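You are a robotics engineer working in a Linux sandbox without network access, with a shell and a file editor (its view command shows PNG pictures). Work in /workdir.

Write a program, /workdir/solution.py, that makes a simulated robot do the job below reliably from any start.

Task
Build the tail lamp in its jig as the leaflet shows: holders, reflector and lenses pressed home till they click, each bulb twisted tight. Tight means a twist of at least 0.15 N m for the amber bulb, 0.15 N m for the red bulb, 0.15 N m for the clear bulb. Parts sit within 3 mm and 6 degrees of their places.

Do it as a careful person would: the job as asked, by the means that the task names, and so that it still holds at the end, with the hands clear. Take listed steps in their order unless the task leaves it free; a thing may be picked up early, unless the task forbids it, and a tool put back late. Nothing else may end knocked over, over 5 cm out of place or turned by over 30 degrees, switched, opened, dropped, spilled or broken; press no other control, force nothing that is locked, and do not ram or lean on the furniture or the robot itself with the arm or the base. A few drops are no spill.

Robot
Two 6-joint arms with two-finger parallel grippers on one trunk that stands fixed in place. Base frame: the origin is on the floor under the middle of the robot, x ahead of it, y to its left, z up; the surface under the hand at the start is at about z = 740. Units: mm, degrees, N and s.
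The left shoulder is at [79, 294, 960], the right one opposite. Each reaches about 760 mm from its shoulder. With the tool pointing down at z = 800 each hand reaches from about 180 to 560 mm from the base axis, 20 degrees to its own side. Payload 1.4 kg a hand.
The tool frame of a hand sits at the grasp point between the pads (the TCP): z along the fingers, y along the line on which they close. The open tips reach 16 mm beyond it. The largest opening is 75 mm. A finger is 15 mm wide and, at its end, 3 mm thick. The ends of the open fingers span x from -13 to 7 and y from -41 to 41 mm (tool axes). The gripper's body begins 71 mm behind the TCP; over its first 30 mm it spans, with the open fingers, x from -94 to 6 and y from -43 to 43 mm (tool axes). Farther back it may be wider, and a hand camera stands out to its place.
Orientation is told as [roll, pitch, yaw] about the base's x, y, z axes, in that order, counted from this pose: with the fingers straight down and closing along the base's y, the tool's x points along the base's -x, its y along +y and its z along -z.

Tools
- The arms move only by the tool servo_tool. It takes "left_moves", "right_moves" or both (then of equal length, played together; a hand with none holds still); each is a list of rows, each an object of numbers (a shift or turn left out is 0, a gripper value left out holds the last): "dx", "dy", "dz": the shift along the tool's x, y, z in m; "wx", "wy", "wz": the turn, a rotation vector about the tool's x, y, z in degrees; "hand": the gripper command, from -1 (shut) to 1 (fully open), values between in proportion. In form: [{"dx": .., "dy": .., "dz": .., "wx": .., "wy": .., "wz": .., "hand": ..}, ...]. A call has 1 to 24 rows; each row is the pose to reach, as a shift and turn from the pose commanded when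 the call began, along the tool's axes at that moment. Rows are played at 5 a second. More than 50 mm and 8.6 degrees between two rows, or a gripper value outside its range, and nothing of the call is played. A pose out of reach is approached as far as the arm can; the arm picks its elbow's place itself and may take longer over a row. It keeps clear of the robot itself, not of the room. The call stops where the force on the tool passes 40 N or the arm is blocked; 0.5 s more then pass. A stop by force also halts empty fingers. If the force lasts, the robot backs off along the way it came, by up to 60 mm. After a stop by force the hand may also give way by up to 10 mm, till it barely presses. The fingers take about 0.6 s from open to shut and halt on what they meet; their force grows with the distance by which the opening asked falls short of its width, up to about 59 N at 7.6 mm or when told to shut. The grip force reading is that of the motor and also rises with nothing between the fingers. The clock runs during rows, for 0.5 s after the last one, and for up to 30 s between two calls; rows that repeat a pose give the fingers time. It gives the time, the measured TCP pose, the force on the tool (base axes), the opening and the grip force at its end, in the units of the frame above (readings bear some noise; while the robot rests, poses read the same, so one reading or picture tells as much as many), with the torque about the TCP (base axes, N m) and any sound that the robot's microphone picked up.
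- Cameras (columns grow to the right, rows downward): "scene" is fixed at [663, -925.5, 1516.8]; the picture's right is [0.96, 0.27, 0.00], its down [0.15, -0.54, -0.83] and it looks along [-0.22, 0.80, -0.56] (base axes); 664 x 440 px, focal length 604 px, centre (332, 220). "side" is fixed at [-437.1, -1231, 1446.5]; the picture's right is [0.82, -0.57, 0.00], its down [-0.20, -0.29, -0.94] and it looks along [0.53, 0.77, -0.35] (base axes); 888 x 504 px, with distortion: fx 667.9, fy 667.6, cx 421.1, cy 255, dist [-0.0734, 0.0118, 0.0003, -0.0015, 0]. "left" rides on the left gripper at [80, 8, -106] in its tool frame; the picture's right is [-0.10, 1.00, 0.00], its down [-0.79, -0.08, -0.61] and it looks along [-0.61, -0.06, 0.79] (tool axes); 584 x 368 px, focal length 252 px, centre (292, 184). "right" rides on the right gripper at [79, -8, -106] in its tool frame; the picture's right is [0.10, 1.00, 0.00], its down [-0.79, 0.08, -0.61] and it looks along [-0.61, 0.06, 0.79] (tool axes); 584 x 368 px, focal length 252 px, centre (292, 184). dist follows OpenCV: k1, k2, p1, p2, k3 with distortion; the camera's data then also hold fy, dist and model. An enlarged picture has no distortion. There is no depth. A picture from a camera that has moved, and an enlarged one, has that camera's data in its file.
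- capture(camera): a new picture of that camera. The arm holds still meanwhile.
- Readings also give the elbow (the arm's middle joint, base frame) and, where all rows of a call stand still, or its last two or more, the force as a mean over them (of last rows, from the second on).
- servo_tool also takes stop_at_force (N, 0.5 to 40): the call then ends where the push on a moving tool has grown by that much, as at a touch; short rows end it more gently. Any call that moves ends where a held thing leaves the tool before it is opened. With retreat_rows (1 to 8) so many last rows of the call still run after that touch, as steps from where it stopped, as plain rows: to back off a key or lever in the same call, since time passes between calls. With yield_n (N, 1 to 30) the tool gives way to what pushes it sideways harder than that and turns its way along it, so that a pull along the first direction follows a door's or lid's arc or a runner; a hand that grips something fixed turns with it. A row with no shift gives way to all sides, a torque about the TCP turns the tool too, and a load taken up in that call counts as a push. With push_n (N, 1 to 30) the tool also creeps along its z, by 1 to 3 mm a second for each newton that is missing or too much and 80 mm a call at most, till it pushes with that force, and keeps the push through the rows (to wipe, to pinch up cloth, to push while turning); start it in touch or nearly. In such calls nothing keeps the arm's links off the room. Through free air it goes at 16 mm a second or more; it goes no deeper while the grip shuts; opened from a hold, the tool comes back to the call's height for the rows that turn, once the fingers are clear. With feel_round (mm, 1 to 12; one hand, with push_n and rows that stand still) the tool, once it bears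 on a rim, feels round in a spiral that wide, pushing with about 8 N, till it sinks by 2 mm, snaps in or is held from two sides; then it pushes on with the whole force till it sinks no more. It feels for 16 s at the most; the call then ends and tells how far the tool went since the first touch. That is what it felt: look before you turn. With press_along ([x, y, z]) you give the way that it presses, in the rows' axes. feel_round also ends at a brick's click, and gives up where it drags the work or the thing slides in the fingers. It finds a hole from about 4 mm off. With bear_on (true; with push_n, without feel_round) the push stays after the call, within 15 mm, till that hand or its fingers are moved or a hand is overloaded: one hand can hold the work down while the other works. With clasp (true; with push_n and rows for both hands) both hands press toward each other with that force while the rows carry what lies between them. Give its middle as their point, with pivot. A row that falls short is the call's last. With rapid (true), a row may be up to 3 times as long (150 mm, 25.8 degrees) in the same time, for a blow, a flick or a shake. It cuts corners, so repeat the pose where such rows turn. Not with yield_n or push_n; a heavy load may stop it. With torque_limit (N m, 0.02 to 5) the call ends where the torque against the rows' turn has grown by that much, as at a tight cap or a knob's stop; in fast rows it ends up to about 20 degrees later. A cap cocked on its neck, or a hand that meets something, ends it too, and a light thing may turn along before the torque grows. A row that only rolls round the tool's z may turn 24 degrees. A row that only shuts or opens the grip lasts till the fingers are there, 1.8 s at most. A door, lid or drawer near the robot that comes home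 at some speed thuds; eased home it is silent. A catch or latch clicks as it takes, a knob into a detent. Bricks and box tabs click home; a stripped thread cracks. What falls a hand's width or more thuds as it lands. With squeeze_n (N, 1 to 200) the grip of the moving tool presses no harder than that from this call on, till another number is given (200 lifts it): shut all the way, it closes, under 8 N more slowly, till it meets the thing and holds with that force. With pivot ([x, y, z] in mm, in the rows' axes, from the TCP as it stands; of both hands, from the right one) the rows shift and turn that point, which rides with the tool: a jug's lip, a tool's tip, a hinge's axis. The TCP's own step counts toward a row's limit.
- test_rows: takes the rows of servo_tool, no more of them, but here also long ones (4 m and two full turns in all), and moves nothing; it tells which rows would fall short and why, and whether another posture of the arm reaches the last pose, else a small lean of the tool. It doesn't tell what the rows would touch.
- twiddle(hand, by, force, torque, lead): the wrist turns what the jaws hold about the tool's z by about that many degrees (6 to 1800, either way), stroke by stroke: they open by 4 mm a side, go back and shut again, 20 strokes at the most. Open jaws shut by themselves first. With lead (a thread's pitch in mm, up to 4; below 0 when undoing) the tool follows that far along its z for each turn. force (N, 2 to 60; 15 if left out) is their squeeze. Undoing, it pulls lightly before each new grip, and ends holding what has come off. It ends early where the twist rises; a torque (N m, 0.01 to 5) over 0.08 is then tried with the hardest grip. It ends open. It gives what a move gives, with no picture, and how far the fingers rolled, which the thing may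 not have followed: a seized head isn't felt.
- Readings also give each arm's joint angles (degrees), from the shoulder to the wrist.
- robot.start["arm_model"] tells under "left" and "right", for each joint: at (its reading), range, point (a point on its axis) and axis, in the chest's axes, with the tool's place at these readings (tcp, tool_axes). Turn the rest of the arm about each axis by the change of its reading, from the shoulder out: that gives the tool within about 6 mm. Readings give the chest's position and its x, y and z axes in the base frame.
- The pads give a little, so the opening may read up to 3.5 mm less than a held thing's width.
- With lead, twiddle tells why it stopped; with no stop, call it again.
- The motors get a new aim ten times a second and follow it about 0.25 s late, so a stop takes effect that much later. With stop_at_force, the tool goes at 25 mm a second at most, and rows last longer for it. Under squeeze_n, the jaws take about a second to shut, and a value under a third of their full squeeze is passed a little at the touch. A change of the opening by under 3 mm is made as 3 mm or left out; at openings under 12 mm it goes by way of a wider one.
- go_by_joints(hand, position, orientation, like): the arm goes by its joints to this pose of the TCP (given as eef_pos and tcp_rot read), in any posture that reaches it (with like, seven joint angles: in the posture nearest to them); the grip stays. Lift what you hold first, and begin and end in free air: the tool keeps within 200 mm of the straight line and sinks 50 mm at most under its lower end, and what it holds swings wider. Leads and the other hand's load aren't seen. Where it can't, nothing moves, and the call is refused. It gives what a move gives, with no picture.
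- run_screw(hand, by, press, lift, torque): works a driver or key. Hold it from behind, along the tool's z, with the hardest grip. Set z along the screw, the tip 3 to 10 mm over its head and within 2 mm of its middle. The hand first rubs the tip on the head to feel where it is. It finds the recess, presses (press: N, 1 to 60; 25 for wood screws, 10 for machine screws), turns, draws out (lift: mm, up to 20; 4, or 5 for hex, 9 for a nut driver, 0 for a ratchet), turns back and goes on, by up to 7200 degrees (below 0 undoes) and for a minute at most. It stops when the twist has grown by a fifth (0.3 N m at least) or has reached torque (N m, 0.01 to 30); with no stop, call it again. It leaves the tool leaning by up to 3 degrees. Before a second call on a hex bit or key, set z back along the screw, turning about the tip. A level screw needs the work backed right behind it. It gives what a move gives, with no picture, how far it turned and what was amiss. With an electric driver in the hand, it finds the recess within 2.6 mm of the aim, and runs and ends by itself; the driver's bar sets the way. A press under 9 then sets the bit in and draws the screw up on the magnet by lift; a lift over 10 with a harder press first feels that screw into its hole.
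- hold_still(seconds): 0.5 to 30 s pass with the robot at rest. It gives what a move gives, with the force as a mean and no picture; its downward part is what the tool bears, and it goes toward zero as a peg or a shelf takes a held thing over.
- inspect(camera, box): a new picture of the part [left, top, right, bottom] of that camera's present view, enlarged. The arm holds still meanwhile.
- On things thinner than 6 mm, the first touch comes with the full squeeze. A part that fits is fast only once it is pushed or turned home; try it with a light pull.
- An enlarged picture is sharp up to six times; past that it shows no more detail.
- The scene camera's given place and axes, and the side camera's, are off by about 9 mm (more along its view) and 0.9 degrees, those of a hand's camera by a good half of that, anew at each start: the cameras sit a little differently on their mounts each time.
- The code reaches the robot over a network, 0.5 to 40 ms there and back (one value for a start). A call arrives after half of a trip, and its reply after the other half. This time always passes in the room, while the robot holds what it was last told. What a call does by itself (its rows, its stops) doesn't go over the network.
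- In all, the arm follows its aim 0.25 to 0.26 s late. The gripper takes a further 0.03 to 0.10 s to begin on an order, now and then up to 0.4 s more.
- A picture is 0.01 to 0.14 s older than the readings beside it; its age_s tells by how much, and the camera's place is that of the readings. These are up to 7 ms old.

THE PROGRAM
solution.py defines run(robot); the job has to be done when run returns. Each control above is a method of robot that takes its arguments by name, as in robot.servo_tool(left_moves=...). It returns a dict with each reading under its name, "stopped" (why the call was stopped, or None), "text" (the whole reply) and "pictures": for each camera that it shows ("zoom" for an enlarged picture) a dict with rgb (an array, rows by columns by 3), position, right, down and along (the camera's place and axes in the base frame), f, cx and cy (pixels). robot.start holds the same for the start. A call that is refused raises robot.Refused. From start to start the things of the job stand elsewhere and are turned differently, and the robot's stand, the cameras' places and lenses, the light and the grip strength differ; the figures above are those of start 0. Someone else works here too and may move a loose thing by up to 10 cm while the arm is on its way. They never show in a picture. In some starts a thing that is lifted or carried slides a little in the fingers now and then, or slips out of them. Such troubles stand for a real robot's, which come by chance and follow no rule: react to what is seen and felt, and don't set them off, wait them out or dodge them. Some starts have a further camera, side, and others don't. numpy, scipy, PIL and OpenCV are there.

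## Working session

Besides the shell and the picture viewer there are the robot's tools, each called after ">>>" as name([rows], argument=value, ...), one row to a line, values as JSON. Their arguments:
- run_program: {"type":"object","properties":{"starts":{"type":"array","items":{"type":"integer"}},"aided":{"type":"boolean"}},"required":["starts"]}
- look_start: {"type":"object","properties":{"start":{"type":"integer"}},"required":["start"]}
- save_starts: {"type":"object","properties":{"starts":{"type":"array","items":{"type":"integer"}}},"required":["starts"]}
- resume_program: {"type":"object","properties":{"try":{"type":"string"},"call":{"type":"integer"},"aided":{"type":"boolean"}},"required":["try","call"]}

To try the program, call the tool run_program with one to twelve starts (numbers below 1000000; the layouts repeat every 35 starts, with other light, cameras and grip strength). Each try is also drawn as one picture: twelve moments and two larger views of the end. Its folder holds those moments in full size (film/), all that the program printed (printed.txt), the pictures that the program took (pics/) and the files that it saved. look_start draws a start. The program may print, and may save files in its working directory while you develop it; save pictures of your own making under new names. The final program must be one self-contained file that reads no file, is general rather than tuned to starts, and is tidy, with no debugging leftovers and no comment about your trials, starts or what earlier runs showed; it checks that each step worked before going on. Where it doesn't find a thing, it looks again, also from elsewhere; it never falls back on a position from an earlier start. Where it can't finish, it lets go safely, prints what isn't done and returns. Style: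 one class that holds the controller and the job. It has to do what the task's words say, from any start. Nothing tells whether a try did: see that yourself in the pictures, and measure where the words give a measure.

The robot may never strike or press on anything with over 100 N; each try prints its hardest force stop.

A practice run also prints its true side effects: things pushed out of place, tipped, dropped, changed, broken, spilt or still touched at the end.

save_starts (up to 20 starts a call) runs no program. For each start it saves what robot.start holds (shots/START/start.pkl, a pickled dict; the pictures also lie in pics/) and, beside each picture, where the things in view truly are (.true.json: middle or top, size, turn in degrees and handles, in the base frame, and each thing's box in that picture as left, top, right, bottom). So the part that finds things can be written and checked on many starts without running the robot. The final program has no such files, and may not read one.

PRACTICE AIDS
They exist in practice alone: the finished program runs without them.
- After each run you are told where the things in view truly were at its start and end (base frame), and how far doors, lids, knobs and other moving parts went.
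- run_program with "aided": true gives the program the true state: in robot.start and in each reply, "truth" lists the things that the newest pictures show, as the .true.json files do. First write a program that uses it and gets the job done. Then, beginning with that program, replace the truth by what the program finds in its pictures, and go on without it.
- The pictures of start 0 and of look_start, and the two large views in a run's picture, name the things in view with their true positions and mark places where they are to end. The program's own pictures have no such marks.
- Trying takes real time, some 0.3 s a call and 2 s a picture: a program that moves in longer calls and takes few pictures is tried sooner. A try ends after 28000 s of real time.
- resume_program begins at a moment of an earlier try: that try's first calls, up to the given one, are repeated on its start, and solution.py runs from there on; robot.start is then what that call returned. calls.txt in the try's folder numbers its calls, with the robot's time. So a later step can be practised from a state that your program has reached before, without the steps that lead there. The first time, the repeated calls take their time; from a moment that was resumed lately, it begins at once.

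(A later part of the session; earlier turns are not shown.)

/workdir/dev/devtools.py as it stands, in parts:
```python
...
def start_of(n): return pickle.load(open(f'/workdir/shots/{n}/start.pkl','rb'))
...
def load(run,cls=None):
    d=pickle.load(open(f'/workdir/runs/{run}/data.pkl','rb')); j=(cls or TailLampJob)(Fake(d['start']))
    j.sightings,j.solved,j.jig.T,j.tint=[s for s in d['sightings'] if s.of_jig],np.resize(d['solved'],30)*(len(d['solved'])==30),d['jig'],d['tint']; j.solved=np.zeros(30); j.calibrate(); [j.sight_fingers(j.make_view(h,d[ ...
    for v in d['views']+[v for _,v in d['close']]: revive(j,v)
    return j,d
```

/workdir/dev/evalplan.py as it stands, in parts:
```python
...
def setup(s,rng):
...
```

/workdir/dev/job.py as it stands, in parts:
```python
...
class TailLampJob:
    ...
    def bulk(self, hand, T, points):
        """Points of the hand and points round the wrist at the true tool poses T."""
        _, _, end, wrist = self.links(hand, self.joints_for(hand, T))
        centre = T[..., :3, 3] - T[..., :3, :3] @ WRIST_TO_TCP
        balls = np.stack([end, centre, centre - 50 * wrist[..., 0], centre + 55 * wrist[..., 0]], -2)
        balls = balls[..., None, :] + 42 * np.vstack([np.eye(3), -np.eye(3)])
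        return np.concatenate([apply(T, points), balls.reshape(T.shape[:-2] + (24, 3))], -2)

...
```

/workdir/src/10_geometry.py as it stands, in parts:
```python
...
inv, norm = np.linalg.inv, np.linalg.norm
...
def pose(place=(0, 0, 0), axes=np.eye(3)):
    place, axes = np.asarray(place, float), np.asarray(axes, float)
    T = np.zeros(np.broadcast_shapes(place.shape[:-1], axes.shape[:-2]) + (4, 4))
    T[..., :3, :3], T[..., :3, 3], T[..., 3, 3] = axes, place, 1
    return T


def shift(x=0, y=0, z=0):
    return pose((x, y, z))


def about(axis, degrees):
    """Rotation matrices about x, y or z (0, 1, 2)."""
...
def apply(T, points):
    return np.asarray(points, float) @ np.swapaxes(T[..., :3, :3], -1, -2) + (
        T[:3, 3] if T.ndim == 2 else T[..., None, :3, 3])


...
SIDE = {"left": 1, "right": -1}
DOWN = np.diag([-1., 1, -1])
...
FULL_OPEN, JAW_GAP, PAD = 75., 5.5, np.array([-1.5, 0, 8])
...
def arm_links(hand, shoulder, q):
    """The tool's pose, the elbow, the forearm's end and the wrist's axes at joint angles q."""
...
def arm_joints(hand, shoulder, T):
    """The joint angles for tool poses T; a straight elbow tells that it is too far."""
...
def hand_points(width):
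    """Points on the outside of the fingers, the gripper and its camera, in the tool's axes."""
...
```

>>> run_program(starts=[1000,1001,1002,1003,1004,1005,1006,1007])

```text
start 1000: the program ran to its end; ended at 664 s after 518 calls; force stops 0; side effects: none; picture: runs/049_start1000/film.png
truly, at the start (base frame, mm): tail lamp housing middle [294.0, 130.0, 752.0], turned -98.0 degrees; green bulb holder middle [626.0, -281.0, 755.0], turned 76.0 degrees; blue bulb holder middle [505.0, -328.0, 755.0], turned -133.0 degrees; yellow bulb holder middle [403.0, -395.0, 755.0], turned -135.0 degrees; amber bulb middle [440.0, -8.0, 759.0], turned 40.0 degrees; red bulb middle [354.0, -66.0, 751.0], turned 89.0 degrees; clear bulb middle [487.0, 10.0, 759.0], turned -65.0 degrees; red reflector middle [253.0, -69.0, 747.0], turned 92.0 degrees; amber lens middle [380.0, 377.0, 768.0], turned -76.0 degrees; red lens middle [609.0, 311.0, 768.0], turned 15.0 degrees; clear lens middle [537.0, 420.0, 768.0], turned -61.0 degrees; orange lead middle [277.0, -505.0, 743.0]; white lead middle [365.0, -505.0, 743.0]; orange plug middle [298.0, -603.0, 747.0], turned 180.0 degrees; green lead middle [453.0, -505.0, 743.0]; orange plug middle [256.0, -603.0, 747.0], turned -180.0 degrees
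truly, at the end (base frame, mm): tail lamp housing middle [450.0, 50.0, 760.0], turned -90.0 degrees; green bulb holder middle [450.0, 136.0, 769.0], turned 121.0 degrees; blue bulb holder middle [450.0, 74.0, 769.0], turned -113.0 degrees; yellow bulb holder middle [450.0, 12.0, 769.0], turned -83.0 degrees; amber bulb middle [450.0, 136.0, 792.0], turned -86.0 degrees; red bulb middle [450.0, 74.0, 792.0], turned 84.0 degrees; clear bulb middle [450.0, 12.0, 792.0], turned 69.0 degrees; red reflector middle [450.0, -44.0, 773.0], turned 90.0 degrees; amber lens middle [450.0, 136.0, 795.0], turned 180.0 degrees; red lens middle [450.0, 74.0, 795.0], turned -89.0 degrees; clear lens middle [450.0, 12.0, 795.0], turned -179.0 degrees; bulb board middle [399.0, -225.0, 751.0], turned -90.0 degrees; orange lead middle [277.0, -505.0, 743.0]; white lead middle [365.0, -505.0, 743.0]; green lead middle [453.0, -505.0, 743.0]; orange plug middle [256.0, -603.0, 747.0], turned -180.0 degrees
The tail lamp is built.

start 1001: the program ran to its end; ended at 720 s after 532 calls; force stops 0; side effects: none; picture: runs/049_start1001/film.png
truly, at the start (base frame, mm): tail lamp housing middle [373.0, 367.0, 752.0], turned 59.0 degrees; green bulb holder middle [629.0, -224.0, 755.0], turned 106.0 degrees; blue bulb holder middle [378.0, -190.0, 765.0], turned -99.0 degrees; yellow bulb holder middle [526.0, 147.0, 763.0], turned -72.0 degrees; amber bulb middle [455.0, -244.0, 761.0], turned -86.0 degrees; red bulb middle [618.0, -50.0, 751.0], turned -58.0 degrees; clear bulb middle [329.0, -212.0, 755.0], turned 173.0 degrees; red reflector middle [376.0, -24.0, 747.0], turned -27.0 degrees; amber lens middle [538.0, 307.0, 768.0], turned -52.0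 degrees; red lens middle [576.0, 459.0, 768.0], turned 180.0 degrees; clear lens middle [615.0, 160.0, 768.0], turned -90.0 degrees; bulb board middle [436.0, -227.0, 751.0], turned -100.0 degrees; orange lead middle [327.0, -455.0, 743.0]; white lead middle [416.0, -455.0, 743.0]
truly, at the end (base frame, mm): tail lamp housing middle [500.0, 100.0, 760.0], turned -90.0 degrees; green bulb holder middle [500.0, 186.0, 769.0], turned 151.0 degrees; blue bulb holder middle [500.0, 124.0, 769.0], turned -107.0 degrees; yellow bulb holder middle [500.0, 62.0, 769.0], turned -34.0 degrees; amber bulb middle [500.0, 185.0, 792.0], turned 95.0 degrees; red bulb middle [500.0, 124.0, 792.0], turned -118.0 degrees; clear bulb middle [500.0, 62.0, 792.0], turned 108.0 degrees; red reflector middle [500.0, 6.0, 773.0], turned -90.0 degrees; amber lens middle [500.0, 186.0, 795.0], turned 180.0 degrees; red lens middle [500.0, 124.0, 795.0], turned 90.0 degrees; clear lens middle [500.0, 62.0, 795.0], turned -180.0 degrees; orange lead middle [327.0, -455.0, 743.0]; white lead middle [416.0, -455.0, 743.0]; bulb board middle [436.0, -227.0, 751.0], turned -100.0 degrees; orange plug middle [306.0, -553.0, 747.0], turned -180.0 degrees; orange plug middle [348.0, -553.0, 747.0], turned -180.0 degrees
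The tail lamp is built.

start 1002: the program ran to its end; ended at 716 s after 550 calls; force stops 0; side effects: none; picture: runs/049_start1002/film.png
truly, at the start (base frame, mm): tail lamp housing middle [299.0, 272.0, 752.0], turned 88.0 degrees; green bulb holder middle [458.0, 185.0, 763.0], turned -180.0 degrees; blue bulb holder middle [404.0, -68.0, 755.0], turned -98.0 degrees; yellow bulb holder middle [358.0, -358.0, 755.0], turned -133.0 degrees; amber bulb middle [525.0, 30.0, 751.0], turned 9.0 degrees; red bulb middle [459.0, -105.0, 751.0], turned 146.0 degrees; clear bulb middle [531.0, -226.0, 751.0], turned 90.0 degrees; red reflector middle [324.0, -20.0, 747.0], turned -25.0 degrees; amber lens middle [566.0, 364.0, 768.0], turned -113.0 degrees; red lens middle [570.0, 223.0, 768.0], turned -144.0 degrees; clear lens middle [408.0, 393.0, 768.0], turned -163.0 degrees; orange lead middle [277.0, -455.0, 743.0]; white lead middle [365.0, -455.0, 743.0]; orange plug middle [298.0, -553.0, 747.0], turned 180.0 degrees; orange plug middle [256.0, -553.0, 747.0], turned -180.0 degrees; white plug middle [344.0, -553.0, 747.0], turned -180.0 degrees
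truly, at the end (base frame, mm): tail lamp housing middle [449.0, 100.0, 760.0], turned -90.0 degrees; green bulb holder middle [449.0, 185.0, 769.0], turned -130.0 degrees; blue bulb holder middle [449.0, 124.0, 769.0], turned 107.0 degrees; yellow bulb holder middle [449.0, 62.0, 769.0], turned -28.0 degrees; amber bulb middle [449.0, 185.0, 792.0], turned -29.0 degrees; red bulb middle [449.0, 123.0, 792.0], turned 82.0 degrees; clear bulb middle [449.0, 62.0, 792.0], turned 109.0 degrees; red reflector middle [449.0, 6.0, 773.0], turned -90.0 degrees; amber lens middle [449.0, 186.0, 795.0], turned 180.0 degrees; red lens middle [449.0, 124.0, 795.0], turned 180.0 degrees; clear lens middle [449.0, 62.0, 795.0], turned 90.0 degrees; orange lead middle [277.0, -455.0, 743.0]; white lead middle [365.0, -455.0, 743.0]; bulb board middle [345.0, -181.0, 751.0], turned -97.0 degrees; orange plug middle [256.0, -553.0, 747.0], turned -180.0 degrees; orange plug middle [298.0, -553.0, 747.0], turned 180.0 degrees
The tail lamp is built.

start 1003: the program ran to its end; ended at 812 s after 603 calls; force stops 0; side effects: none; picture: runs/049_start1003/film.png
truly, at the start (base frame, mm): tail lamp housing middle [385.0, -64.0, 752.0], turned -91.0 degrees; green bulb holder middle [662.0, -77.0, 755.0], turned 58.0 degrees; blue bulb holder middle [400.0, -336.0, 765.0], turned -2.0 degrees; yellow bulb holder middle [342.0, -335.0, 755.0], turned 91.0 degrees; amber bulb middle [640.0, -277.0, 751.0], turned 81.0 degrees; red bulb middle [475.0, -416.0, 751.0], turned 85.0 degrees; clear bulb middle [464.0, -53.0, 751.0], turned -148.0 degrees; red reflector middle [632.0, -204.0, 747.0], turned -117.0 degrees; amber lens middle [429.0, 330.0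, 768.0], turned -104.0 degrees; red lens middle [584.0, 214.0, 768.0], turned -94.0 degrees; clear lens middle [444.0, 144.0, 768.0], turned 105.0 degrees; bulb board middle [484.0, -284.0, 751.0], turned -93.0 degrees; orange lead middle [377.0, -555.0, 743.0]; white lead middle [465.0, -555.0, 743.0]
truly, at the end (base frame, mm): tail lamp housing middle [550.0, 1.0, 760.0], turned -90.0 degrees; green bulb holder middle [550.0, 86.0, 769.0], turned 36.0 degrees; blue bulb holder middle [550.0, 24.0, 769.0], turned -4.0 degrees; yellow bulb holder middle [550.0, -37.0, 769.0], turned 143.0 degrees; amber bulb middle [550.0, 86.0, 792.0], turned 129.0 degrees; red bulb middle [550.0, 24.0, 793.0], turned 53.0 degrees; clear bulb middle [550.0, -37.0, 792.0], turned 103.0 degrees; red reflector middle [550.0, -93.0, 773.0], turned -90.0 degrees; amber lens middle [550.0, 87.0, 795.0], turned 0.0 degrees; red lens middle [550.0, 25.0, 795.0], turned 179.0 degrees; clear lens middle [550.0, -37.0, 795.0], turned 179.0 degrees; bulb board middle [484.0, -284.0, 751.0], turned -93.0 degrees; orange lead middle [377.0, -555.0, 743.0]; white lead middle [465.0, -555.0, 743.0]; orange plug middle [356.0, -653.0, 747.0], turned -180.0 degrees; orange plug middle [398.0, -653.0, 747.0], turned 180.0 degrees
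The tail lamp is built.

start 1004: the program ran to its end; ended at 874 s after 621 calls; force stops 0; side effects: none; picture: runs/049_start1004/film.png
truly, at the start (base frame, mm): tail lamp housing middle [359.0, 177.0, 752.0], turned -86.0 degrees; green bulb holder middle [362.0, -53.0, 755.0], turned -74.0 degrees; blue bulb holder middle [455.0, 153.0, 755.0], turned 95.0 degrees; yellow bulb holder middle [466.0, -15.0, 755.0], turned -136.0 degrees; amber bulb middle [623.0, -214.0, 751.0], turned 88.0 degrees; red bulb middle [686.0, -102.0, 751.0], turned -3.0 degrees; clear bulb middle [464.0, -155.0, 761.0], turned -121.0 degrees; red reflector middle [358.0, -148.0, 747.0], turned 95.0 degrees; amber lens middle [615.0, 487.0, 768.0], turned 15.0 degrees; red lens middle [500.0, 450.0, 768.0], turned -52.0 degrees; clear lens middle [390.0, 379.0, 768.0], turned 82.0 degrees; orange lead middle [377.0, -405.0, 743.0]; orange plug middle [356.0, -503.0, 747.0], turned -180.0 degrees; orange plug middle [398.0, -503.0, 747.0], turned -180.0 degrees; white lead middle [465.0, -405.0, 743.0]; white plug middle [444.0, -503.0, 747.0], turned -180.0 degrees
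truly, at the end (base frame, mm): tail lamp housing middle [550.0, 150.0, 760.0], turned -90.0 degrees; green bulb holder middle [549.0, 236.0, 769.0], turned -99.0 degrees; blue bulb holder middle [550.0, 174.0, 769.0], turned 164.0 degrees; yellow bulb holder middle [550.0, 112.0, 769.0], turned 23.0 degrees; amber bulb middle [550.0, 236.0, 792.0], turned 102.0 degrees; red bulb middle [550.0, 174.0, 792.0], turned -142.0 degrees; clear bulb middle [550.0, 111.0, 792.0], turned 92.0 degrees; red reflector middle [550.0, 56.0, 773.0], turned 90.0 degrees; amber lens middle [549.0, 236.0, 795.0], turned -90.0 degrees; red lens middle [550.0, 174.0, 795.0], turned 90.0 degrees; clear lens middle [550.0, 112.0, 795.0], turned -90.0 degrees; orange lead middle [377.0, -405.0, 743.0]; orange plug middle [356.0, -503.0, 747.0], turned -180.0 degrees; white lead middle [465.0, -405.0, 743.0]; orange plug middle [398.0, -503.0, 747.0], turned -180.0 degrees; white plug middle [444.0, -503.0, 747.0], turned -180.0 degrees
The tail lamp is built.

start 1005: the program ran to its end; ended at 619 s after 467 calls; force stops 0; side effects: none; picture: runs/049_start1005/film.png
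truly, at the start (base frame, mm): tail lamp housing middle [306.0, -26.0, 752.0], turned -88.0 degrees; green bulb holder middle [503.0, -343.0, 765.0], turned -55.0 degrees; blue bulb holder middle [598.0, -23.0, 755.0], turned -95.0 degrees; yellow bulb holder middle [645.0, -117.0, 755.0], turned -148.0 degrees; amber bulb middle [518.0, 6.0, 759.0], turned -59.0 degrees; red bulb middle [420.0, -421.0, 751.0], turned 82.0 degrees; clear bulb middle [485.0, -416.0, 751.0], turned 65.0 degrees; red reflector middle [609.0, -184.0, 747.0], turned -29.0 degrees; amber lens middle [633.0, 235.0, 768.0], turned -139.0 degrees; red lens middle [440.0, 208.0, 768.0], turned 180.0 degrees; clear lens middle [322.0, 148.0, 768.0], turned 119.0 degrees; bulb board middle [433.0, -276.0, 751.0], turned -102.0 degrees
truly, at the end (base frame, mm): tail lamp housing middle [500.0, -49.0, 760.0], turned -90.0 degrees; green bulb holder middle [500.0, 37.0, 769.0], turned -19.0 degrees; blue bulb holder middle [500.0, -25.0, 769.0], turned -153.0 degrees; yellow bulb holder middle [500.0, -87.0, 769.0], turned 138.0 degrees; amber bulb middle [500.0, 37.0, 792.0], turned -10.0 degrees; red bulb middle [500.0, -25.0, 792.0], turned 85.0 degrees; clear bulb middle [500.0, -87.0, 792.0], turned -174.0 degrees; red reflector middle [500.0, -143.0, 773.0], turned 89.0 degrees; amber lens middle [500.0, 37.0, 795.0], turned 90.0 degrees; red lens middle [500.0, -25.0, 795.0], turned -180.0 degrees; clear lens middle [500.0, -87.0, 795.0], turned 90.0 degrees; bulb board middle [433.0, -276.0, 751.0], turned -102.0 degrees; orange lead middle [327.0, -605.0, 743.0]; white lead middle [415.0, -605.0, 743.0]; green lead middle [503.0, -605.0, 743.0]
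The tail lamp is built.

start 1006: the program ran to its end; ended at 629 s after 484 calls; force stops 0; side effects: none; picture: runs/049_start1006/film.png
truly, at the start (base frame, mm): tail lamp housing middle [298.0, 226.0, 752.0], turned -88.0 degrees; green bulb holder middle [261.0, -126.0, 755.0], turned 98.0 degrees; blue bulb holder middle [447.0, 64.0, 763.0], turned -119.0 degrees; yellow bulb holder middle [556.0, -145.0, 755.0], turned -141.0 degrees; amber bulb middle [573.0, 68.0, 751.0], turned 129.0 degrees; red bulb middle [255.0, -68.0, 751.0], turned -66.0 degrees; clear bulb middle [365.0, 172.0, 751.0], turned 104.0 degrees; red reflector middle [300.0, 9.0, 747.0], turned -87.0 degrees; amber lens middle [563.0, 184.0, 768.0], turned 93.0 degrees; red lens middle [486.0, 368.0, 768.0], turned -171.0 degrees; clear lens middle [393.0, 369.0, 768.0], turned -126.0 degrees; orange lead middle [277.0, -405.0, 743.0]; white lead middle [365.0, -405.0, 743.0]; orange plug middle [298.0, -503.0, 747.0], turned 180.0 degrees; white plug middle [344.0, -503.0, 747.0], turned -180.0 degrees; orange plug middle [256.0, -503.0, 747.0], turned -180.0 degrees
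truly, at the end (base frame, mm): tail lamp housing middle [449.0, 150.0, 760.0], turned -90.0 degrees; green bulb holder middle [449.0, 236.0, 769.0], turned -27.0 degrees; blue bulb holder middle [449.0, 174.0, 769.0], turned -170.0 degrees; yellow bulb holder middle [449.0, 112.0, 769.0], turned -177.0 degrees; amber bulb middle [449.0, 236.0, 792.0], turned 109.0 degrees; red bulb middle [449.0, 174.0, 792.0], turned 91.0 degrees; clear bulb middle [449.0, 112.0, 792.0], turned -75.0 degrees; red reflector middle [449.0, 56.0, 773.0], turned -90.0 degrees; amber lens middle [449.0, 236.0, 795.0], turned -91.0 degrees; red lens middle [449.0, 174.0, 795.0], turned -1.0 degrees; clear lens middle [449.0, 112.0, 795.0], turned 180.0 degrees; orange lead middle [277.0, -405.0, 743.0]; white lead middle [365.0, -405.0, 743.0]; orange plug middle [256.0, -503.0, 747.0], turned -180.0 degrees; orange plug middle [298.0, -503.0, 747.0], turned 180.0 degrees; white plug middle [344.0, -503.0, 747.0], turned -180.0 degrees
The tail lamp is built.

start 1007: the program ran to its end; ended at 651 s after 497 calls; force stops 0; side effects: none; picture: runs/049_start1007/film.png
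truly, at the start (base frame, mm): tail lamp housing middle [287.0, 0.0, 752.0], turned -63.0 degrees; green bulb holder middle [244.0, -177.0, 755.0], turned -115.0 degrees; blue bulb holder middle [552.0, -165.0, 755.0], turned 169.0 degrees; yellow bulb holder middle [442.0, 31.0, 763.0], turned 103.0 degrees; amber bulb middle [434.0, -329.0, 751.0], turned -68.0 degrees; red bulb middle [457.0, -122.0, 751.0], turned 29.0 degrees; clear bulb middle [559.0, -98.0, 751.0], turned 15.0 degrees; red reflector middle [335.0, -371.0, 747.0], turned 36.0 degrees; amber lens middle [529.0, 272.0, 768.0], turned -77.0 degrees; red lens middle [378.0, 389.0, 768.0], turned -148.0 degrees; clear lens middle [265.0, 315.0, 768.0], turned -37.0 degrees; orange lead middle [277.0, -505.0, 743.0]; white lead middle [366.0, -505.0, 743.0]; orange plug middle [256.0, -603.0, 747.0], turned -180.0 degrees; orange plug middle [298.0, -603.0, 747.0], turned -180.0 degrees; white plug middle [344.0, -603.0, 747.0], turned -180.0 degrees
truly, at the end (base frame, mm): tail lamp housing middle [449.0, 51.0, 760.0], turned -90.0 degrees; green bulb holder middle [449.0, 137.0, 769.0], turned 117.0 degrees; blue bulb holder middle [449.0, 75.0, 769.0], turned 156.0 degrees; yellow bulb holder middle [449.0, 13.0, 769.0], turned 61.0 degrees; amber bulb middle [449.0, 137.0, 792.0], turned 63.0 degrees; red bulb middle [449.0, 75.0, 792.0], turned 32.0 degrees; clear bulb middle [449.0, 13.0, 792.0], turned -160.0 degrees; red reflector middle [449.0, -43.0, 773.0], turned 91.0 degrees; amber lens middle [449.0, 137.0, 795.0], turned -180.0 degrees; red lens middle [449.0, 75.0, 795.0], turned 90.0 degrees; clear lens middle [449.0, 13.0, 795.0], turned -89.0 degrees; bulb board middle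 [399.0, -225.0, 751.0], turned -90.0 degrees; orange lead middle [277.0, -505.0, 743.0]; white lead middle [366.0, -505.0, 743.0]; green lead middle [454.0, -505.0, 743.0]; orange plug middle [256.0, -603.0, 747.0], turned -180.0 degrees
The tail lamp is built.
```

View /workdir/runs/049_start1003/film.png

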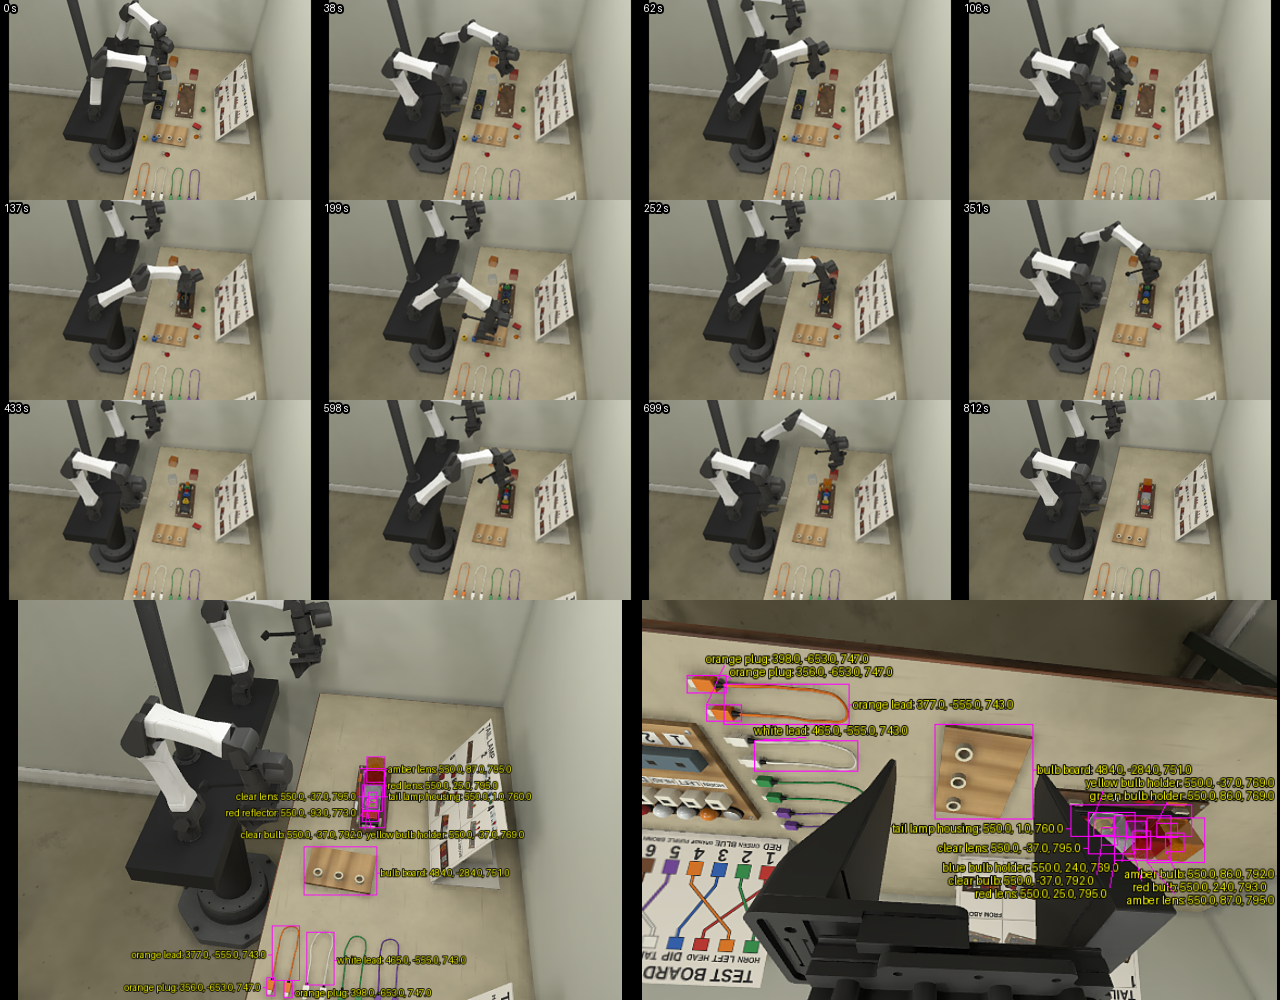

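```bash
cd /workdir; cp solution.py dev/fallback_049.py; ls shots | tr '\n' ' '; cat src/40_room.py
```

```text
0 1 10 11 12 13 14 15 16 17 18 19 2 20 21 22 23 24 25 26 27 28 29 3 30 31 32 33 34 4 5 6 7 8 9 
    # ------------------------------------------------------------ keeping clear

    def relief(self, *but, floor=0):
        """Height maps of the bench and all that stands on it, by how many mm they are widened."""
        heights = np.full(MAP_CELLS, BENCH_Z + floor, np.float32)
        heights[:int((self.chest[0] + SLAB_FRONT - 8) / CELL)] = self.chest[2] + SLAB_TOP - 8
        for thing in self.known(*but):
            for body in thing.shape.solids:
                corners = apply(thing.T, body.corners)
                i, j = np.nonzero(chart(corners))
                top = corners[:, 2].max()
                if thing.kind == "leaflet":
                    depth = apply(inv(thing.T), np.c_[(np.c_[i, j] + .5) * CELL + MAP_CORNER, i * 0 + BENCH_Z])[:, 1]
                    top = BENCH_Z + (top - BENCH_Z) * ramp(depth, -8, body.corners[:, 1].max() - 8)
                heights[i, j] = np.maximum(heights[i, j], top)
        if self.jig.T is not None:
            heights[:, int((self.jig.T[1, 3] - BENCH_X[0] - MAP_CORNER[1]) / CELL):] = 2000
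        return {by: cv2.dilate(heights, cv2.getStructuringElement(cv2.MORPH_ELLIPSE, (by + 1, by + 1)))
                for by in (0, 2, 4, 8, 16)}

    @staticmethod
    def above(heights, points):
        """The least height of each set of points over a height map."""
        return (points[..., 2] - under(heights, points)).min(-1)

    def body_room(self, hand, T, width, relief):
        """How far the gripper's body and the wrist stay above the things and off the other arm."""
        points = hand_points(width)
        P = self.bulk(hand, T, points[points[:, 2] < -30])
        parked = np.maximum(np.maximum(SIDE[hand] * P[..., 1] + 230, P[..., 0] - 400), 940 - P[..., 2]).min(-1)
        return np.minimum(self.above(relief[16], P), parked)

    def path_room(self, hand, T, relief):
        """How far the hand and what it holds stay above the things at the tool poses T."""
        room = np.minimum(self.body_room(hand, T, self.width(hand), relief) - 8,
                          self.above(relief[8], apply(T, hand_points(self.width(hand)))))
        thing = self.held[hand]
        if thing:
            room = np.minimum(room, self.above(relief[8], apply(T @ thing.grip, thing.shape.edges[::7, :3])))
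        return room

    def ways(self, hand, goal, floor):
        """Paths to a tool pose: first the clear ones, from the lowest up, then the less clear ones."""
        start, relief, others = self.aim(hand), self.relief(floor=floor), []
        needed = min(5, self.margin(hand, np.array([start, goal])).min() - .5)
        rooms = np.insert(np.minimum(self.path_room(hand, np.array([start, goal]), relief) - 1, 14), 1, 14)
        for pull in (0, 60, -50, 130):
            for level in (0, 80, 95, 110, 130, 170, 230):
                ends = []
                for T in (start, goal):
                    inward = unit(np.r_[self.shoulder[hand][:2] - T[:2, 3], 0])
                    lifted = shift(*pull * inward[:2], max(BENCH_Z + level - T[2, 3], abs(pull) / 3)) @ T
                    ends += [lifted if self.margin(hand, lifted) > needed or not pull else shift(z=lifted[2, 3] - T[2, 3]) @ T]
                legs = [[start, ends[0]], [ends[0], *self.joint_path(hand, *ends)], subdivide(ends[1], [ends[1], goal], 22, 7)]
                merit = 0
                for leg, room in zip(legs, rooms):
                    fine = np.array(subdivide(leg[0], leg, 12, 4))
                    merit += min(self.path_room(hand, fine, relief).min() - room, 0) + 5 * min(self.margin(hand, fine).min() - needed, 0)
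                path = [B for leg in legs for A, B in zip(leg, leg[1:]) if norm(between(A, B)) > .05] or [goal]
                if merit == 0:
                    yield path
                else:
                    others.append((merit - len(others) / 10, path))
        yield from (path for _, path in sorted(others, key=lambda way: -way[0])[:5])

    def travel(self, hand, goal, opening=None, rest=1):
        """Brings the tool to a pose, with the other arm parked.  Tells whether it got there.

        Where the robot can follow none of the paths, it goes half way and tries anew from there."""
        other, opening = "right" if hand == "left" else "left", None if self.held[hand] else opening
        if norm(self.aim(other)[:3, 3] - self.parking(other)[:3, 3]) > 60 and norm(between(goal, self.parking(hand))) > 1:
            self.travel(other, self.parking(other), rest=0)
        for floor in (LENS_TOP - 10, LENS_TOP + 25, LENS_TOP + 25):
            whole, again = tee(islice(self.ways(hand, goal, floor), 8))
            halves = (path[:len(path) // 2] for path in again if len(path) > 5)
            path = next((path for path in chain(whole, halves) if self.in_reach(hand, path)), None)
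            if not path:
                break
            arrives = norm(between(path[-1], goal)) < 1
            if self.play(hand, path, opening, rest if arrives else 2):
                self.failed.append(goal)
            elif arrives:
                return True
            else:
                self.take_stock(hand)
            if self.held[hand] and not self.still_holds(hand):
                return False
        self.failed += [goal] * 3
        return False

    def parking(self, hand):
        return pose(self.shoulder[hand] + (205, 30 * SIDE[hand], 35), about(1, -9) @ DOWN)

    def look(self, hand, point, distance, points=None, yaw=None, pitch=0, roll=0, opening=None):
        """Looks at a point from as near the wished side as can be reached."""
        radial = np.degrees(np.arctan2(*(point - self.shoulder[hand])[1::-1]))
        yaw = radial if yaw is None else yaw
        options = [(abs(dy) / 30 + abs(dp) / 15 + dd / 40 + abs(roll - r) / 15,
                    self.viewpoint(hand, point, distance + dd, yaw + dy, pitch + dp, r))
                   for dy in range(-90, 91, 15) for dp in range(-45, 31, 15) for dd in (0, 35, 80, 140, 220)
                   for r in {roll, 0}]
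        T = np.array([T for _, T in options])
        margin = self.margin(hand, T)
        cost = (np.array([c for c, _ in options]) + 2 * np.maximum(6 - margin, 0) + 20 * ramp(margin, 3, 0)
                + np.maximum(22 - self.path_room(hand, T, self.relief(floor=LENS_TOP - 10)), 0))
        any(self.travel(hand, T[k], opening, 2) for k in cost.argsort()[:12:4])
        return self.picture(hand, points)
```

>>> look_start(start=16)

```text
clock: 0.0
left_eef_pos: [291.7, 269.2, 1004.3]
left_tcp_rot: [0.4, -0.4, -0.5]
left_wrist_force: [0.1, -0.5, -1.2]
left_moment: [0.01, -0.02, 0.03]
left_width: 74.9
left_grip_force: 0.1
left_joint angles: [6.7, 1.0, 0.0, 97.9, 80.7, 90.4, 6.2]
left_elbow: [85.1, 296.9, 1224.1]
right_eef_pos: [303.3, -380.6, 957.8]
right_tcp_rot: [-0.2, 0.7, -0.5]
right_wrist_force: [0.6, -0.4, 0.2]
right_moment: [0.02, -0.02, -0.01]
right_width: 74.9
right_grip_force: 0.2
right_joint angles: [-15.5, 6.5, 0.0, 102.9, 71.2, 90.4, -15.1]
right_elbow: [107.9, -312.9, 1222.0]
chest position: [0.0, 0.3, 959.9]
chest axes: [[1.0, 0.0, 0.0], [0.0, 1.0, 0.0], [0.0, 0.0, 1.0]]
pictures: runs/050_start16/pics/000_scene.png, runs/050_start16/pics/000_right.png, runs/050_start16/pics/000_left.png, runs/050_start16/pics/000_side.png
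```

```bash
cd /workdir; sed -n 1,20p dev/evalplan.py; grep -n "JOINT_LOW\|JOINT_HIGH\|^PAD\|WRIST_TO_TCP\|^BENCH\|^HOVER\|AWKWARD\|^REGRASP\|^SLAB" src/10_geometry.py | head -20; grep -n "def arm_links" -A48 src/10_geometry.py
```

```text
from devtools import *
def truth_of(s):
    th={}
    for c in ['scene','left','right','side']:
        try: t=json.load(open(f'/workdir/shots/{s}/pics/000_{c}.true.json'))
        except: continue
        for o in t['things']: th[o['name']]=o
    return th
JIG=pickle.load(open('/workdir/dev/jigs.pkl','rb')) if glob.glob('/workdir/dev/jigs.pkl') else {}
def setup(s,rng):
    st=start_of(s); j=TailLampJob(Fake(st)); th=truth_of(s)
    if s not in JIG:
        vs=[j.make_view(h,st['pictures'][h],75.) for h in SIDE]
        for v in vs: j.balance(v)
        f=j.find(j.jig,vs,slack=6,tries=3); JIG[s]=shift(*f.T[:2,3],748)@turn(2,-90); pickle.dump(JIG,open('/workdir/dev/jigs.pkl','wb'))
    j.jig.T=JIG[s]
    for n,t in j.things.items():
        o=th.get(NAMES.get(n,n))
        if not o: continue
        c=np.array(o['centre'])
175:BENCH_Z, JIG_TOP, BOARD_TOP = 740., 8., 10.
176:BENCH_X, BENCH_Y = (-520., 560.), (-256., 425.)
268:UPPER_ARM, FOREARM, WRIST_DROP, WRIST_TO_TCP = 264., np.array([245., 0, 60]), 74., np.array([44., 0, 166.3])
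270:JOINT_LOW = np.array([-100., -60, 24, -88, 2, -118])
271:JOINT_HIGH = np.array([100., 118, 160, 88, 178, 118])
276:HOVER, REGRASP, AWKWARD, HOPELESS = 60., 5., 100., 140.
279:SLAB_FRONT, SLAB_TOP = 161., -99.
306:    return pose(end - WRIST_DROP * wrist[..., 2] + axes @ WRIST_TO_TCP, axes), elbow, end, wrist
312:    centre = T[..., :3, 3] - axes @ WRIST_TO_TCP - shoulder
296:def arm_links(hand, shoulder, q):
297-    """The tool's pose, the elbow, the forearm's end and the wrist's axes at joint angles q."""
298-    s = SIDE[hand]
299-    swing = about(2, -s * q[..., 0])
300-    upper = swing @ about(1, q[..., 1])
301-    fore = upper @ about(1, q[..., 2] - 90)
302-    wrist = fore @ about(1, q[..., 3] - 90)
303-    axes = wrist @ about(0, s * (q[..., 4] - 90)) @ about(2, s * q[..., 5]) @ DOWN
304-    elbow = shoulder + 20 * swing[..., 0] + UPPER_ARM * upper[..., 2]
305-    end = elbow + fore @ FOREARM
306-    return pose(end - WRIST_DROP * wrist[..., 2] + axes @ WRIST_TO_TCP, axes), elbow, end, wrist
307-
308-
309-def arm_joints(hand, shoulder, T):
310-    """The joint angles for tool poses T; a straight elbow tells that it is too far."""
311-    s, axes = SIDE[hand], T[..., :3, :3]
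312-    centre = T[..., :3, 3] - axes @ WRIST_TO_TCP - shoulder
313-    swing = np.degrees(np.arctan2(centre[..., 1], centre[..., 0]))
314-    M = about(2, -swing) @ axes @ DOWN
315-    pitch = np.arctan2(M[..., 0, 2], M[..., 2, 2])
316-    out = norm(centre[..., :2], axis=-1) - 20 + WRIST_DROP * np.sin(pitch)
317-    up = centre[..., 2] + WRIST_DROP * np.cos(pitch)
318-    span, fore = np.hypot(out, up), norm(FOREARM)
319-    lean = np.arccos(np.clip((UPPER_ARM ** 2 + span ** 2 - fore ** 2) / (2 * UPPER_ARM * span), -1, 1))
320-    bend = np.arccos(np.clip((span ** 2 - UPPER_ARM ** 2 - fore ** 2) / (2 * UPPER_ARM * fore), -1, 1))
321-    q2 = np.degrees(np.arctan2(out, up) - lean)
322-    q3 = np.degrees(bend) + STRAIGHT
323-    return np.stack([-s * swing, q2, q3, np.degrees(pitch) - q2 - q3 + 180,
324-                     90 - s * np.degrees(np.arcsin(np.clip(M[..., 1, 2], -1, 1))),
325-                     s * np.degrees(np.arctan2(M[..., 1, 0], M[..., 1, 1]))], -1)
326-
327-
328-def paced(hand, shoulder, start, poses):
329-    """The tool poses with more between them where the elbow is nearly straight, as it follows only slowly there."""
330-    out, ahead = [start], list(poses)[::-1]
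331-    while ahead:
332-        q = arm_joints(hand, shoulder, np.array([out[-1], ahead[-1]]))
333-        if np.ptp(1 / np.sin(np.radians(np.clip(q[:, 2] - STRAIGHT, 8, 90)))) > .25:
334-            ahead.append(arm_links(hand, shoulder, q.mean(0))[0])
335-        else:
336-            out.append(ahead.pop())
337-    return out[1:]
338-
339-
340-def friction(q):
341-    """By how many degrees each joint trails its command; the wrist's trails more as it bears more of the hand."""
342-    return np.array([.03, .26, .05, .34 + .42 * abs(np.sin(np.radians(q[1:4].sum()))), .44, .45])
343-
344-
```

View /workdir/runs/050_start16/pics/000_scene.png

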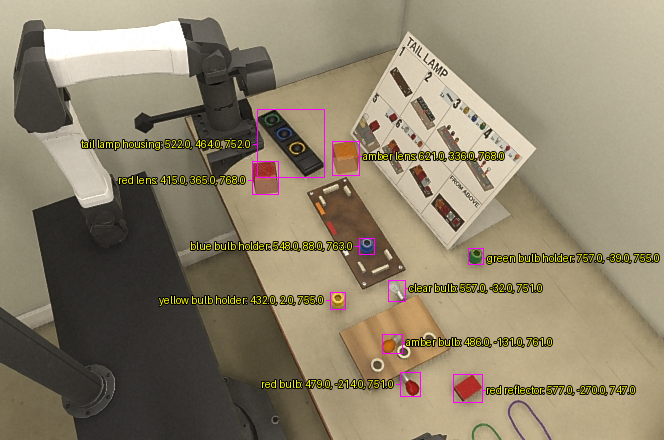

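```bash
cd /workdir; sed -n 20,60p dev/evalplan.py; python3 - <<'EOF'
import json,glob
th={}
for f in glob.glob('/workdir/shots/16/pics/*.true.json'):
    for o in json.load(open(f))['things']: th[o['name']]=o
for n,o in th.items(): print(n,o['centre'],o.get('yaw'),o.get('tilt'))
EOF
```

```text
        c=np.array(o['centre'])
        if n=='leaflet': t.T=shift(*c[:2],740)@turn(2,o['yaw'])@shift(0,-94)
        elif n=='board': t.T=shift(*c[:2],740)@turn(2,o['yaw'])
        else:
            tilt=o['tilt'] if o['tilt']!=90 else 101.6
            t.T=shift(*c)@turn(2,rng.uniform(0,360) if tilt>30 else o['yaw'])@turn(1,tilt)@shift(*-t.middle)
            if tilt>30: t.T=shift(z=j.support(t,c)-apply(t.T,t.corners)[:,2].min())@t.T
    return j
if __name__=='__main__':
  for s in map(int,sys.argv[1:]):
    j=setup(s,np.random.default_rng(s)); out=[]; t0=time.time()
    def do(t,aside):
        for k in range(4):
            t.aside=aside; m=j.plan(t); tl=angle_between((t.T@inv(m.grip))[:3,2],(0,0,-1))
            out.append(f"{t.name[0]}{t.kind[:2].upper()}{'' if m.final else '>'}:{m.hand[0]}{m.grasp.lean}/{tl:.0f}{'s' if m.skew else ''}={m.cost:.0f}")
            t.T=m.release@m.grip
            if m.final: t.home=True; t.T=j.seat(t); return
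            if aside: return
    for t in j.loose():
        if t.T is not None and t.kind!='housing' and j.support(t,middle_of(t))==748: do(t,True)
    for kind in ('housing','holder','bulb','reflector','lens'):
        for t in j.things.values():
            if t.kind==kind and t.T is not None: do(t,False)
    print(s,round(time.time()-t0),' '.join(out),flush=True)
tail lamp housing [522.0, 464.0, 752.0] -81.0 0
green bulb holder [757.0, -39.0, 755.0] -127.0 0
blue bulb holder [548.0, 88.0, 763.0] 129.0 0
yellow bulb holder [432.0, 2.0, 755.0] -37.0 0
amber bulb [486.0, -131.0, 761.0] 97.0 81
red bulb [479.0, -214.0, 751.0] 138.0 81
clear bulb [557.0, -32.0, 751.0] -127.0 81
red reflector [577.0, -270.0, 747.0] -85.0 0
amber lens [621.0, 336.0, 768.0] 167.0 0
red lens [415.0, 365.0, 768.0] 70.0 0
clear lens [411.0, 499.0, 768.0] 128.0 0
orange lead [377.0, -405.0, 743.0] None None
orange plug [398.0, -503.0, 747.0] 180.0 90
white lead [465.0, -405.0, 743.0] None None
white plug [444.0, -503.0, 747.0] -180.0 90
```

```bash
cd /workdir/dev; sed -n 262,295p ../src/10_geometry.py; grep -n "def hand_points" -A16 ../src/10_geometry.py; cat > reach16.py <<'EOF'
from evalplan import *
j=setup(16,np.random.default_rng(0))
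am=start_of(16)['arm_model']['right']; print(am['range'], j.shoulder)
for h in SIDE: print(h, norm(np.array([757,-39])-j.shoulder[h][:2]))
hand='right'; sh=j.shoulder[hand]
for spin in (0,90,180):
  for lean in (30,40,50,60,65,70,75,80,85,90):
    best=None
    for r in np.arange(600,800,1.):
        T=pose(sh*(1,1,0)+(r,0,765),about(1,-lean)@about(2,spin)@DOWN)@shift(*-PAD)
        q=arm_joints(hand,sh,T)
        T2=arm_links(hand,sh,q)[0]
        if norm(T2[:3,3]-T[:3,3])<.1 and q[2]>=float(sys.argv[1]): best=(r,q.round(0),j.bulk(hand,T,hand_points(40))[:,2].min().round(),apply(T,hand_points(40))[:,2].min().round())
    print(spin,lean,best)
EOF
python3 reach16.py 24
```

```text
# ---------------------------------------------------------------- the arms

SIDE = {"left": 1, "right": -1}
DOWN = np.diag([-1., 1, -1])
UPPER_ARM, FOREARM, WRIST_DROP, WRIST_TO_TCP = 264., np.array([245., 0, 60]), 74., np.array([44., 0, 166.3])
STRAIGHT = np.degrees(np.arctan2(FOREARM[2], FOREARM[0]))
JOINT_LOW = np.array([-100., -60, 24, -88, 2, -118])
JOINT_HIGH = np.array([100., 118, 160, 88, 178, 118])
STIFFNESS, FLEX = np.array([6.5, 6.5, 6.5, .35, .33, .3]), .14
JOINT_SPREAD, MOUNT_SPREAD = (.6, .6, 1.2, 3, 2.5, 3), (3.5, 3.5, 7, .5, .5, .5)
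JOINT_PLAY = (.15, .15, .2, .7, .7, .7)
FULL_OPEN, JAW_GAP, PAD = 75., 5.5, np.array([-1.5, 0, 8])
HOVER, REGRASP, AWKWARD, HOPELESS = 60., 5., 100., 140.
SQUEEZE, BEARING = 50., 18.
TIGHT, WRIST_FRICTION = .15, .06
SLAB_FRONT, SLAB_TOP = 161., -99.
CELL, MAP_CORNER, MAP_CELLS = 2., np.array([0., -800.]), (520, 800)


def chart(points):
    """A map of the bench on which the hull of some points is marked."""
    area = np.zeros(MAP_CELLS, np.uint8)
    fill(area, ((points[:, :2] - MAP_CORNER) / CELL)[:, ::-1] - .5)
    return area


def under(values, points):
    """The values of a map of the bench under some points."""
    cell = np.clip((points[..., :2] - MAP_CORNER) / CELL, 0, np.array(MAP_CELLS) - 1).astype(int)
    return values[cell[..., 0], cell[..., 1]]


351:def hand_points(width):
352-    """Points on the outside of the fingers, the gripper and its camera, in the tool's axes."""
353-    points = []
354-    for z, back, thick in ((16, -4.5, 3), (11, -9.5, 4), (6, -14, 5), (0, -20, 6), (-11, -33, 8), (-23, -52, 14),
355-                           (-35, -70, 20), (-47, -86, 25), (-60, -94, 26)):
356-        for x in np.linspace(back, 6.2, int((6 - back) / (8 if z > 0 else 20)) + 2):
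357-            points += [(x, s * (width / 2 + y), z) for s in (-1, 1) for y in (0, thick)]
358-    points += [(x, y, -72) for x in (-94, -60, -28, 6) for y in np.linspace(-56, 56, 8)]
359-    points += [(x, y, -100) for x in (-94, 6) for y in (-45, -15, 15, 45)]
360-    points += [(x, 0, -110) for x in (25, 40, 55)]
361-    cube = np.array([(x, y, z) for x in (-15, 15) for y in (-22, 0, 22) for z in (-15, 15)])
362-    return np.vstack([points, cube @ about(1, -37).T + (88, 0, -118)])
363-
364-
365-HAND_CORNERS = np.vstack([hand_points(0)[-12:], rect(50, 45, -100, -44), rect(50, 63, -60, -44),
366-                          rect(38, 57.5, -35, -32), rect(19.5, 45.5, -11, -13.5), rect(5.4, 40.5, 16, .8)])
367-
[[-148.0, 173.0], [-88.0, 118.0], [0.0, 0.0], [2.0, 175.0], [-88.0, 88.0], [2.0, 178.0], [-118.0, 118.0]] {'left': array([ 60. , 300.3, 959.9]), 'right': array([  60. , -299.7,  959.9])}
left 775.1990002573533
right 744.1595863791583
0 30 (np.float64(619.0), array([ 0., 79., 26., 45., 90., -0.]), np.float64(754.0), np.float64(754.0))
0 40 (np.float64(660.0), array([ 0., 82., 26., 33., 90., -0.]), np.float64(754.0), np.float64(754.0))
0 50 (np.float64(697.0), array([ 0., 85., 24., 21., 90., -0.]), np.float64(754.0), np.float64(754.0))
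0 60 (np.float64(726.0), array([ 0., 88., 26.,  6., 90., -0.]), np.float64(734.0), np.float64(734.0))
0 65 (np.float64(738.0), array([ 0., 90., 26., -1., 90., -0.]), np.float64(719.0), np.float64(719.0))
0 70 (np.float64(748.0), array([ 0., 93., 24., -7., 90., -0.]), np.float64(705.0), np.float64(705.0))
0 75 (np.float64(755.0), array([  0.,  95.,  24., -14.,  90.,  -0.]), np.float64(692.0), np.float64(692.0))
0 80 (np.float64(759.0), array([  0.,  97.,  25., -22.,  90.,  -0.]), np.float64(679.0), np.float64(679.0))
0 85 (np.float64(760.0), array([  0.,  99.,  26., -30.,  90.,  -0.]), np.float64(666.0), np.float64(666.0))
0 90 (np.float64(759.0), array([  0., 102.,  25., -37.,  90.,  -0.]), np.float64(654.0), np.float64(654.0))
90 30 (np.float64(656.0), array([  4.,  82.,  25.,  43.,  92., -86.]), np.float64(747.0), np.float64(747.0))
90 40 (np.float64(692.0), array([  4.,  85.,  24.,  30.,  93., -87.]), np.float64(744.0), np.float64(744.0))
90 50 (np.float64(721.0), array([  4.,  88.,  25.,  16.,  93., -87.]), np.float64(742.0), np.float64(742.0))
90 60 (np.float64(742.0), array([  4.,  92.,  26.,   2.,  94., -88.]), np.float64(741.0), np.float64(741.0))
90 65 (np.float64(749.0), array([  4.,  94.,  26.,  -5.,  94., -88.]), np.float64(741.0), np.float64(741.0))
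90 70 (np.float64(754.0), array([  4.,  97.,  24., -11.,  94., -89.]), np.float64(736.0), np.float64(740.0))
90 75 (np.float64(755.0), array([  4.,  99.,  25., -19.,  94., -89.]), np.float64(720.0), np.float64(732.0))
90 80 (np.float64(754.0), array([  4., 102.,  25., -26.,  94., -89.]), np.float64(704.0), np.float64(724.0))
90 85 (np.float64(749.0), array([  4., 104.,  26., -35.,  94., -90.]), np.float64(688.0), np.float64(716.0))
90 90 (np.float64(742.0), array([  4., 107.,  25., -42.,  94., -90.]), np.float64(673.0), np.float64(709.0))
180 30 (np.float64(695.0), array([   0.,   85.,   24.,   41.,   90., -180.]), np.float64(757.0), np.float64(757.0))
180 40 (np.float64(725.0), array([   0.,   88.,   25.,   27.,   90., -180.]), np.float64(753.0), np.float64(753.0))
180 50 (np.float64(747.0), array([   0.,   92.,   25.,   13.,   90., -180.]), np.float64(736.0), np.float64(736.0))
180 60 (np.float64(759.0), array([   0.,   97.,   24.,   -1.,   90., -180.]), np.float64(719.0), np.float64(719.0))
180 65 (np.float64(760.0), array([   0.,   99.,   26.,   -9.,   90., -180.]), np.float64(710.0), np.float64(710.0))
180 70 (np.float64(759.0), array([   0.,  101.,   26.,  -17.,   90., -180.]), np.float64(696.0), np.float64(701.0))
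180 75 (np.float64(755.0), array([   0.,  104.,   25.,  -24.,   90., -180.]), np.float64(679.0), np.float64(693.0))
180 80 (np.float64(748.0), array([   0.,  107.,   25.,  -31.,   90., -180.]), np.float64(662.0), np.float64(686.0))
180 85 (np.float64(737.0), array([   0.,  109.,   26.,  -40.,   90., -180.]), np.float64(646.0), np.float64(679.0))
180 90 (np.float64(724.0), array([   0.,  112.,   25.,  -47.,   90., -180.]), np.float64(630.0), np.float64(672.0))
```

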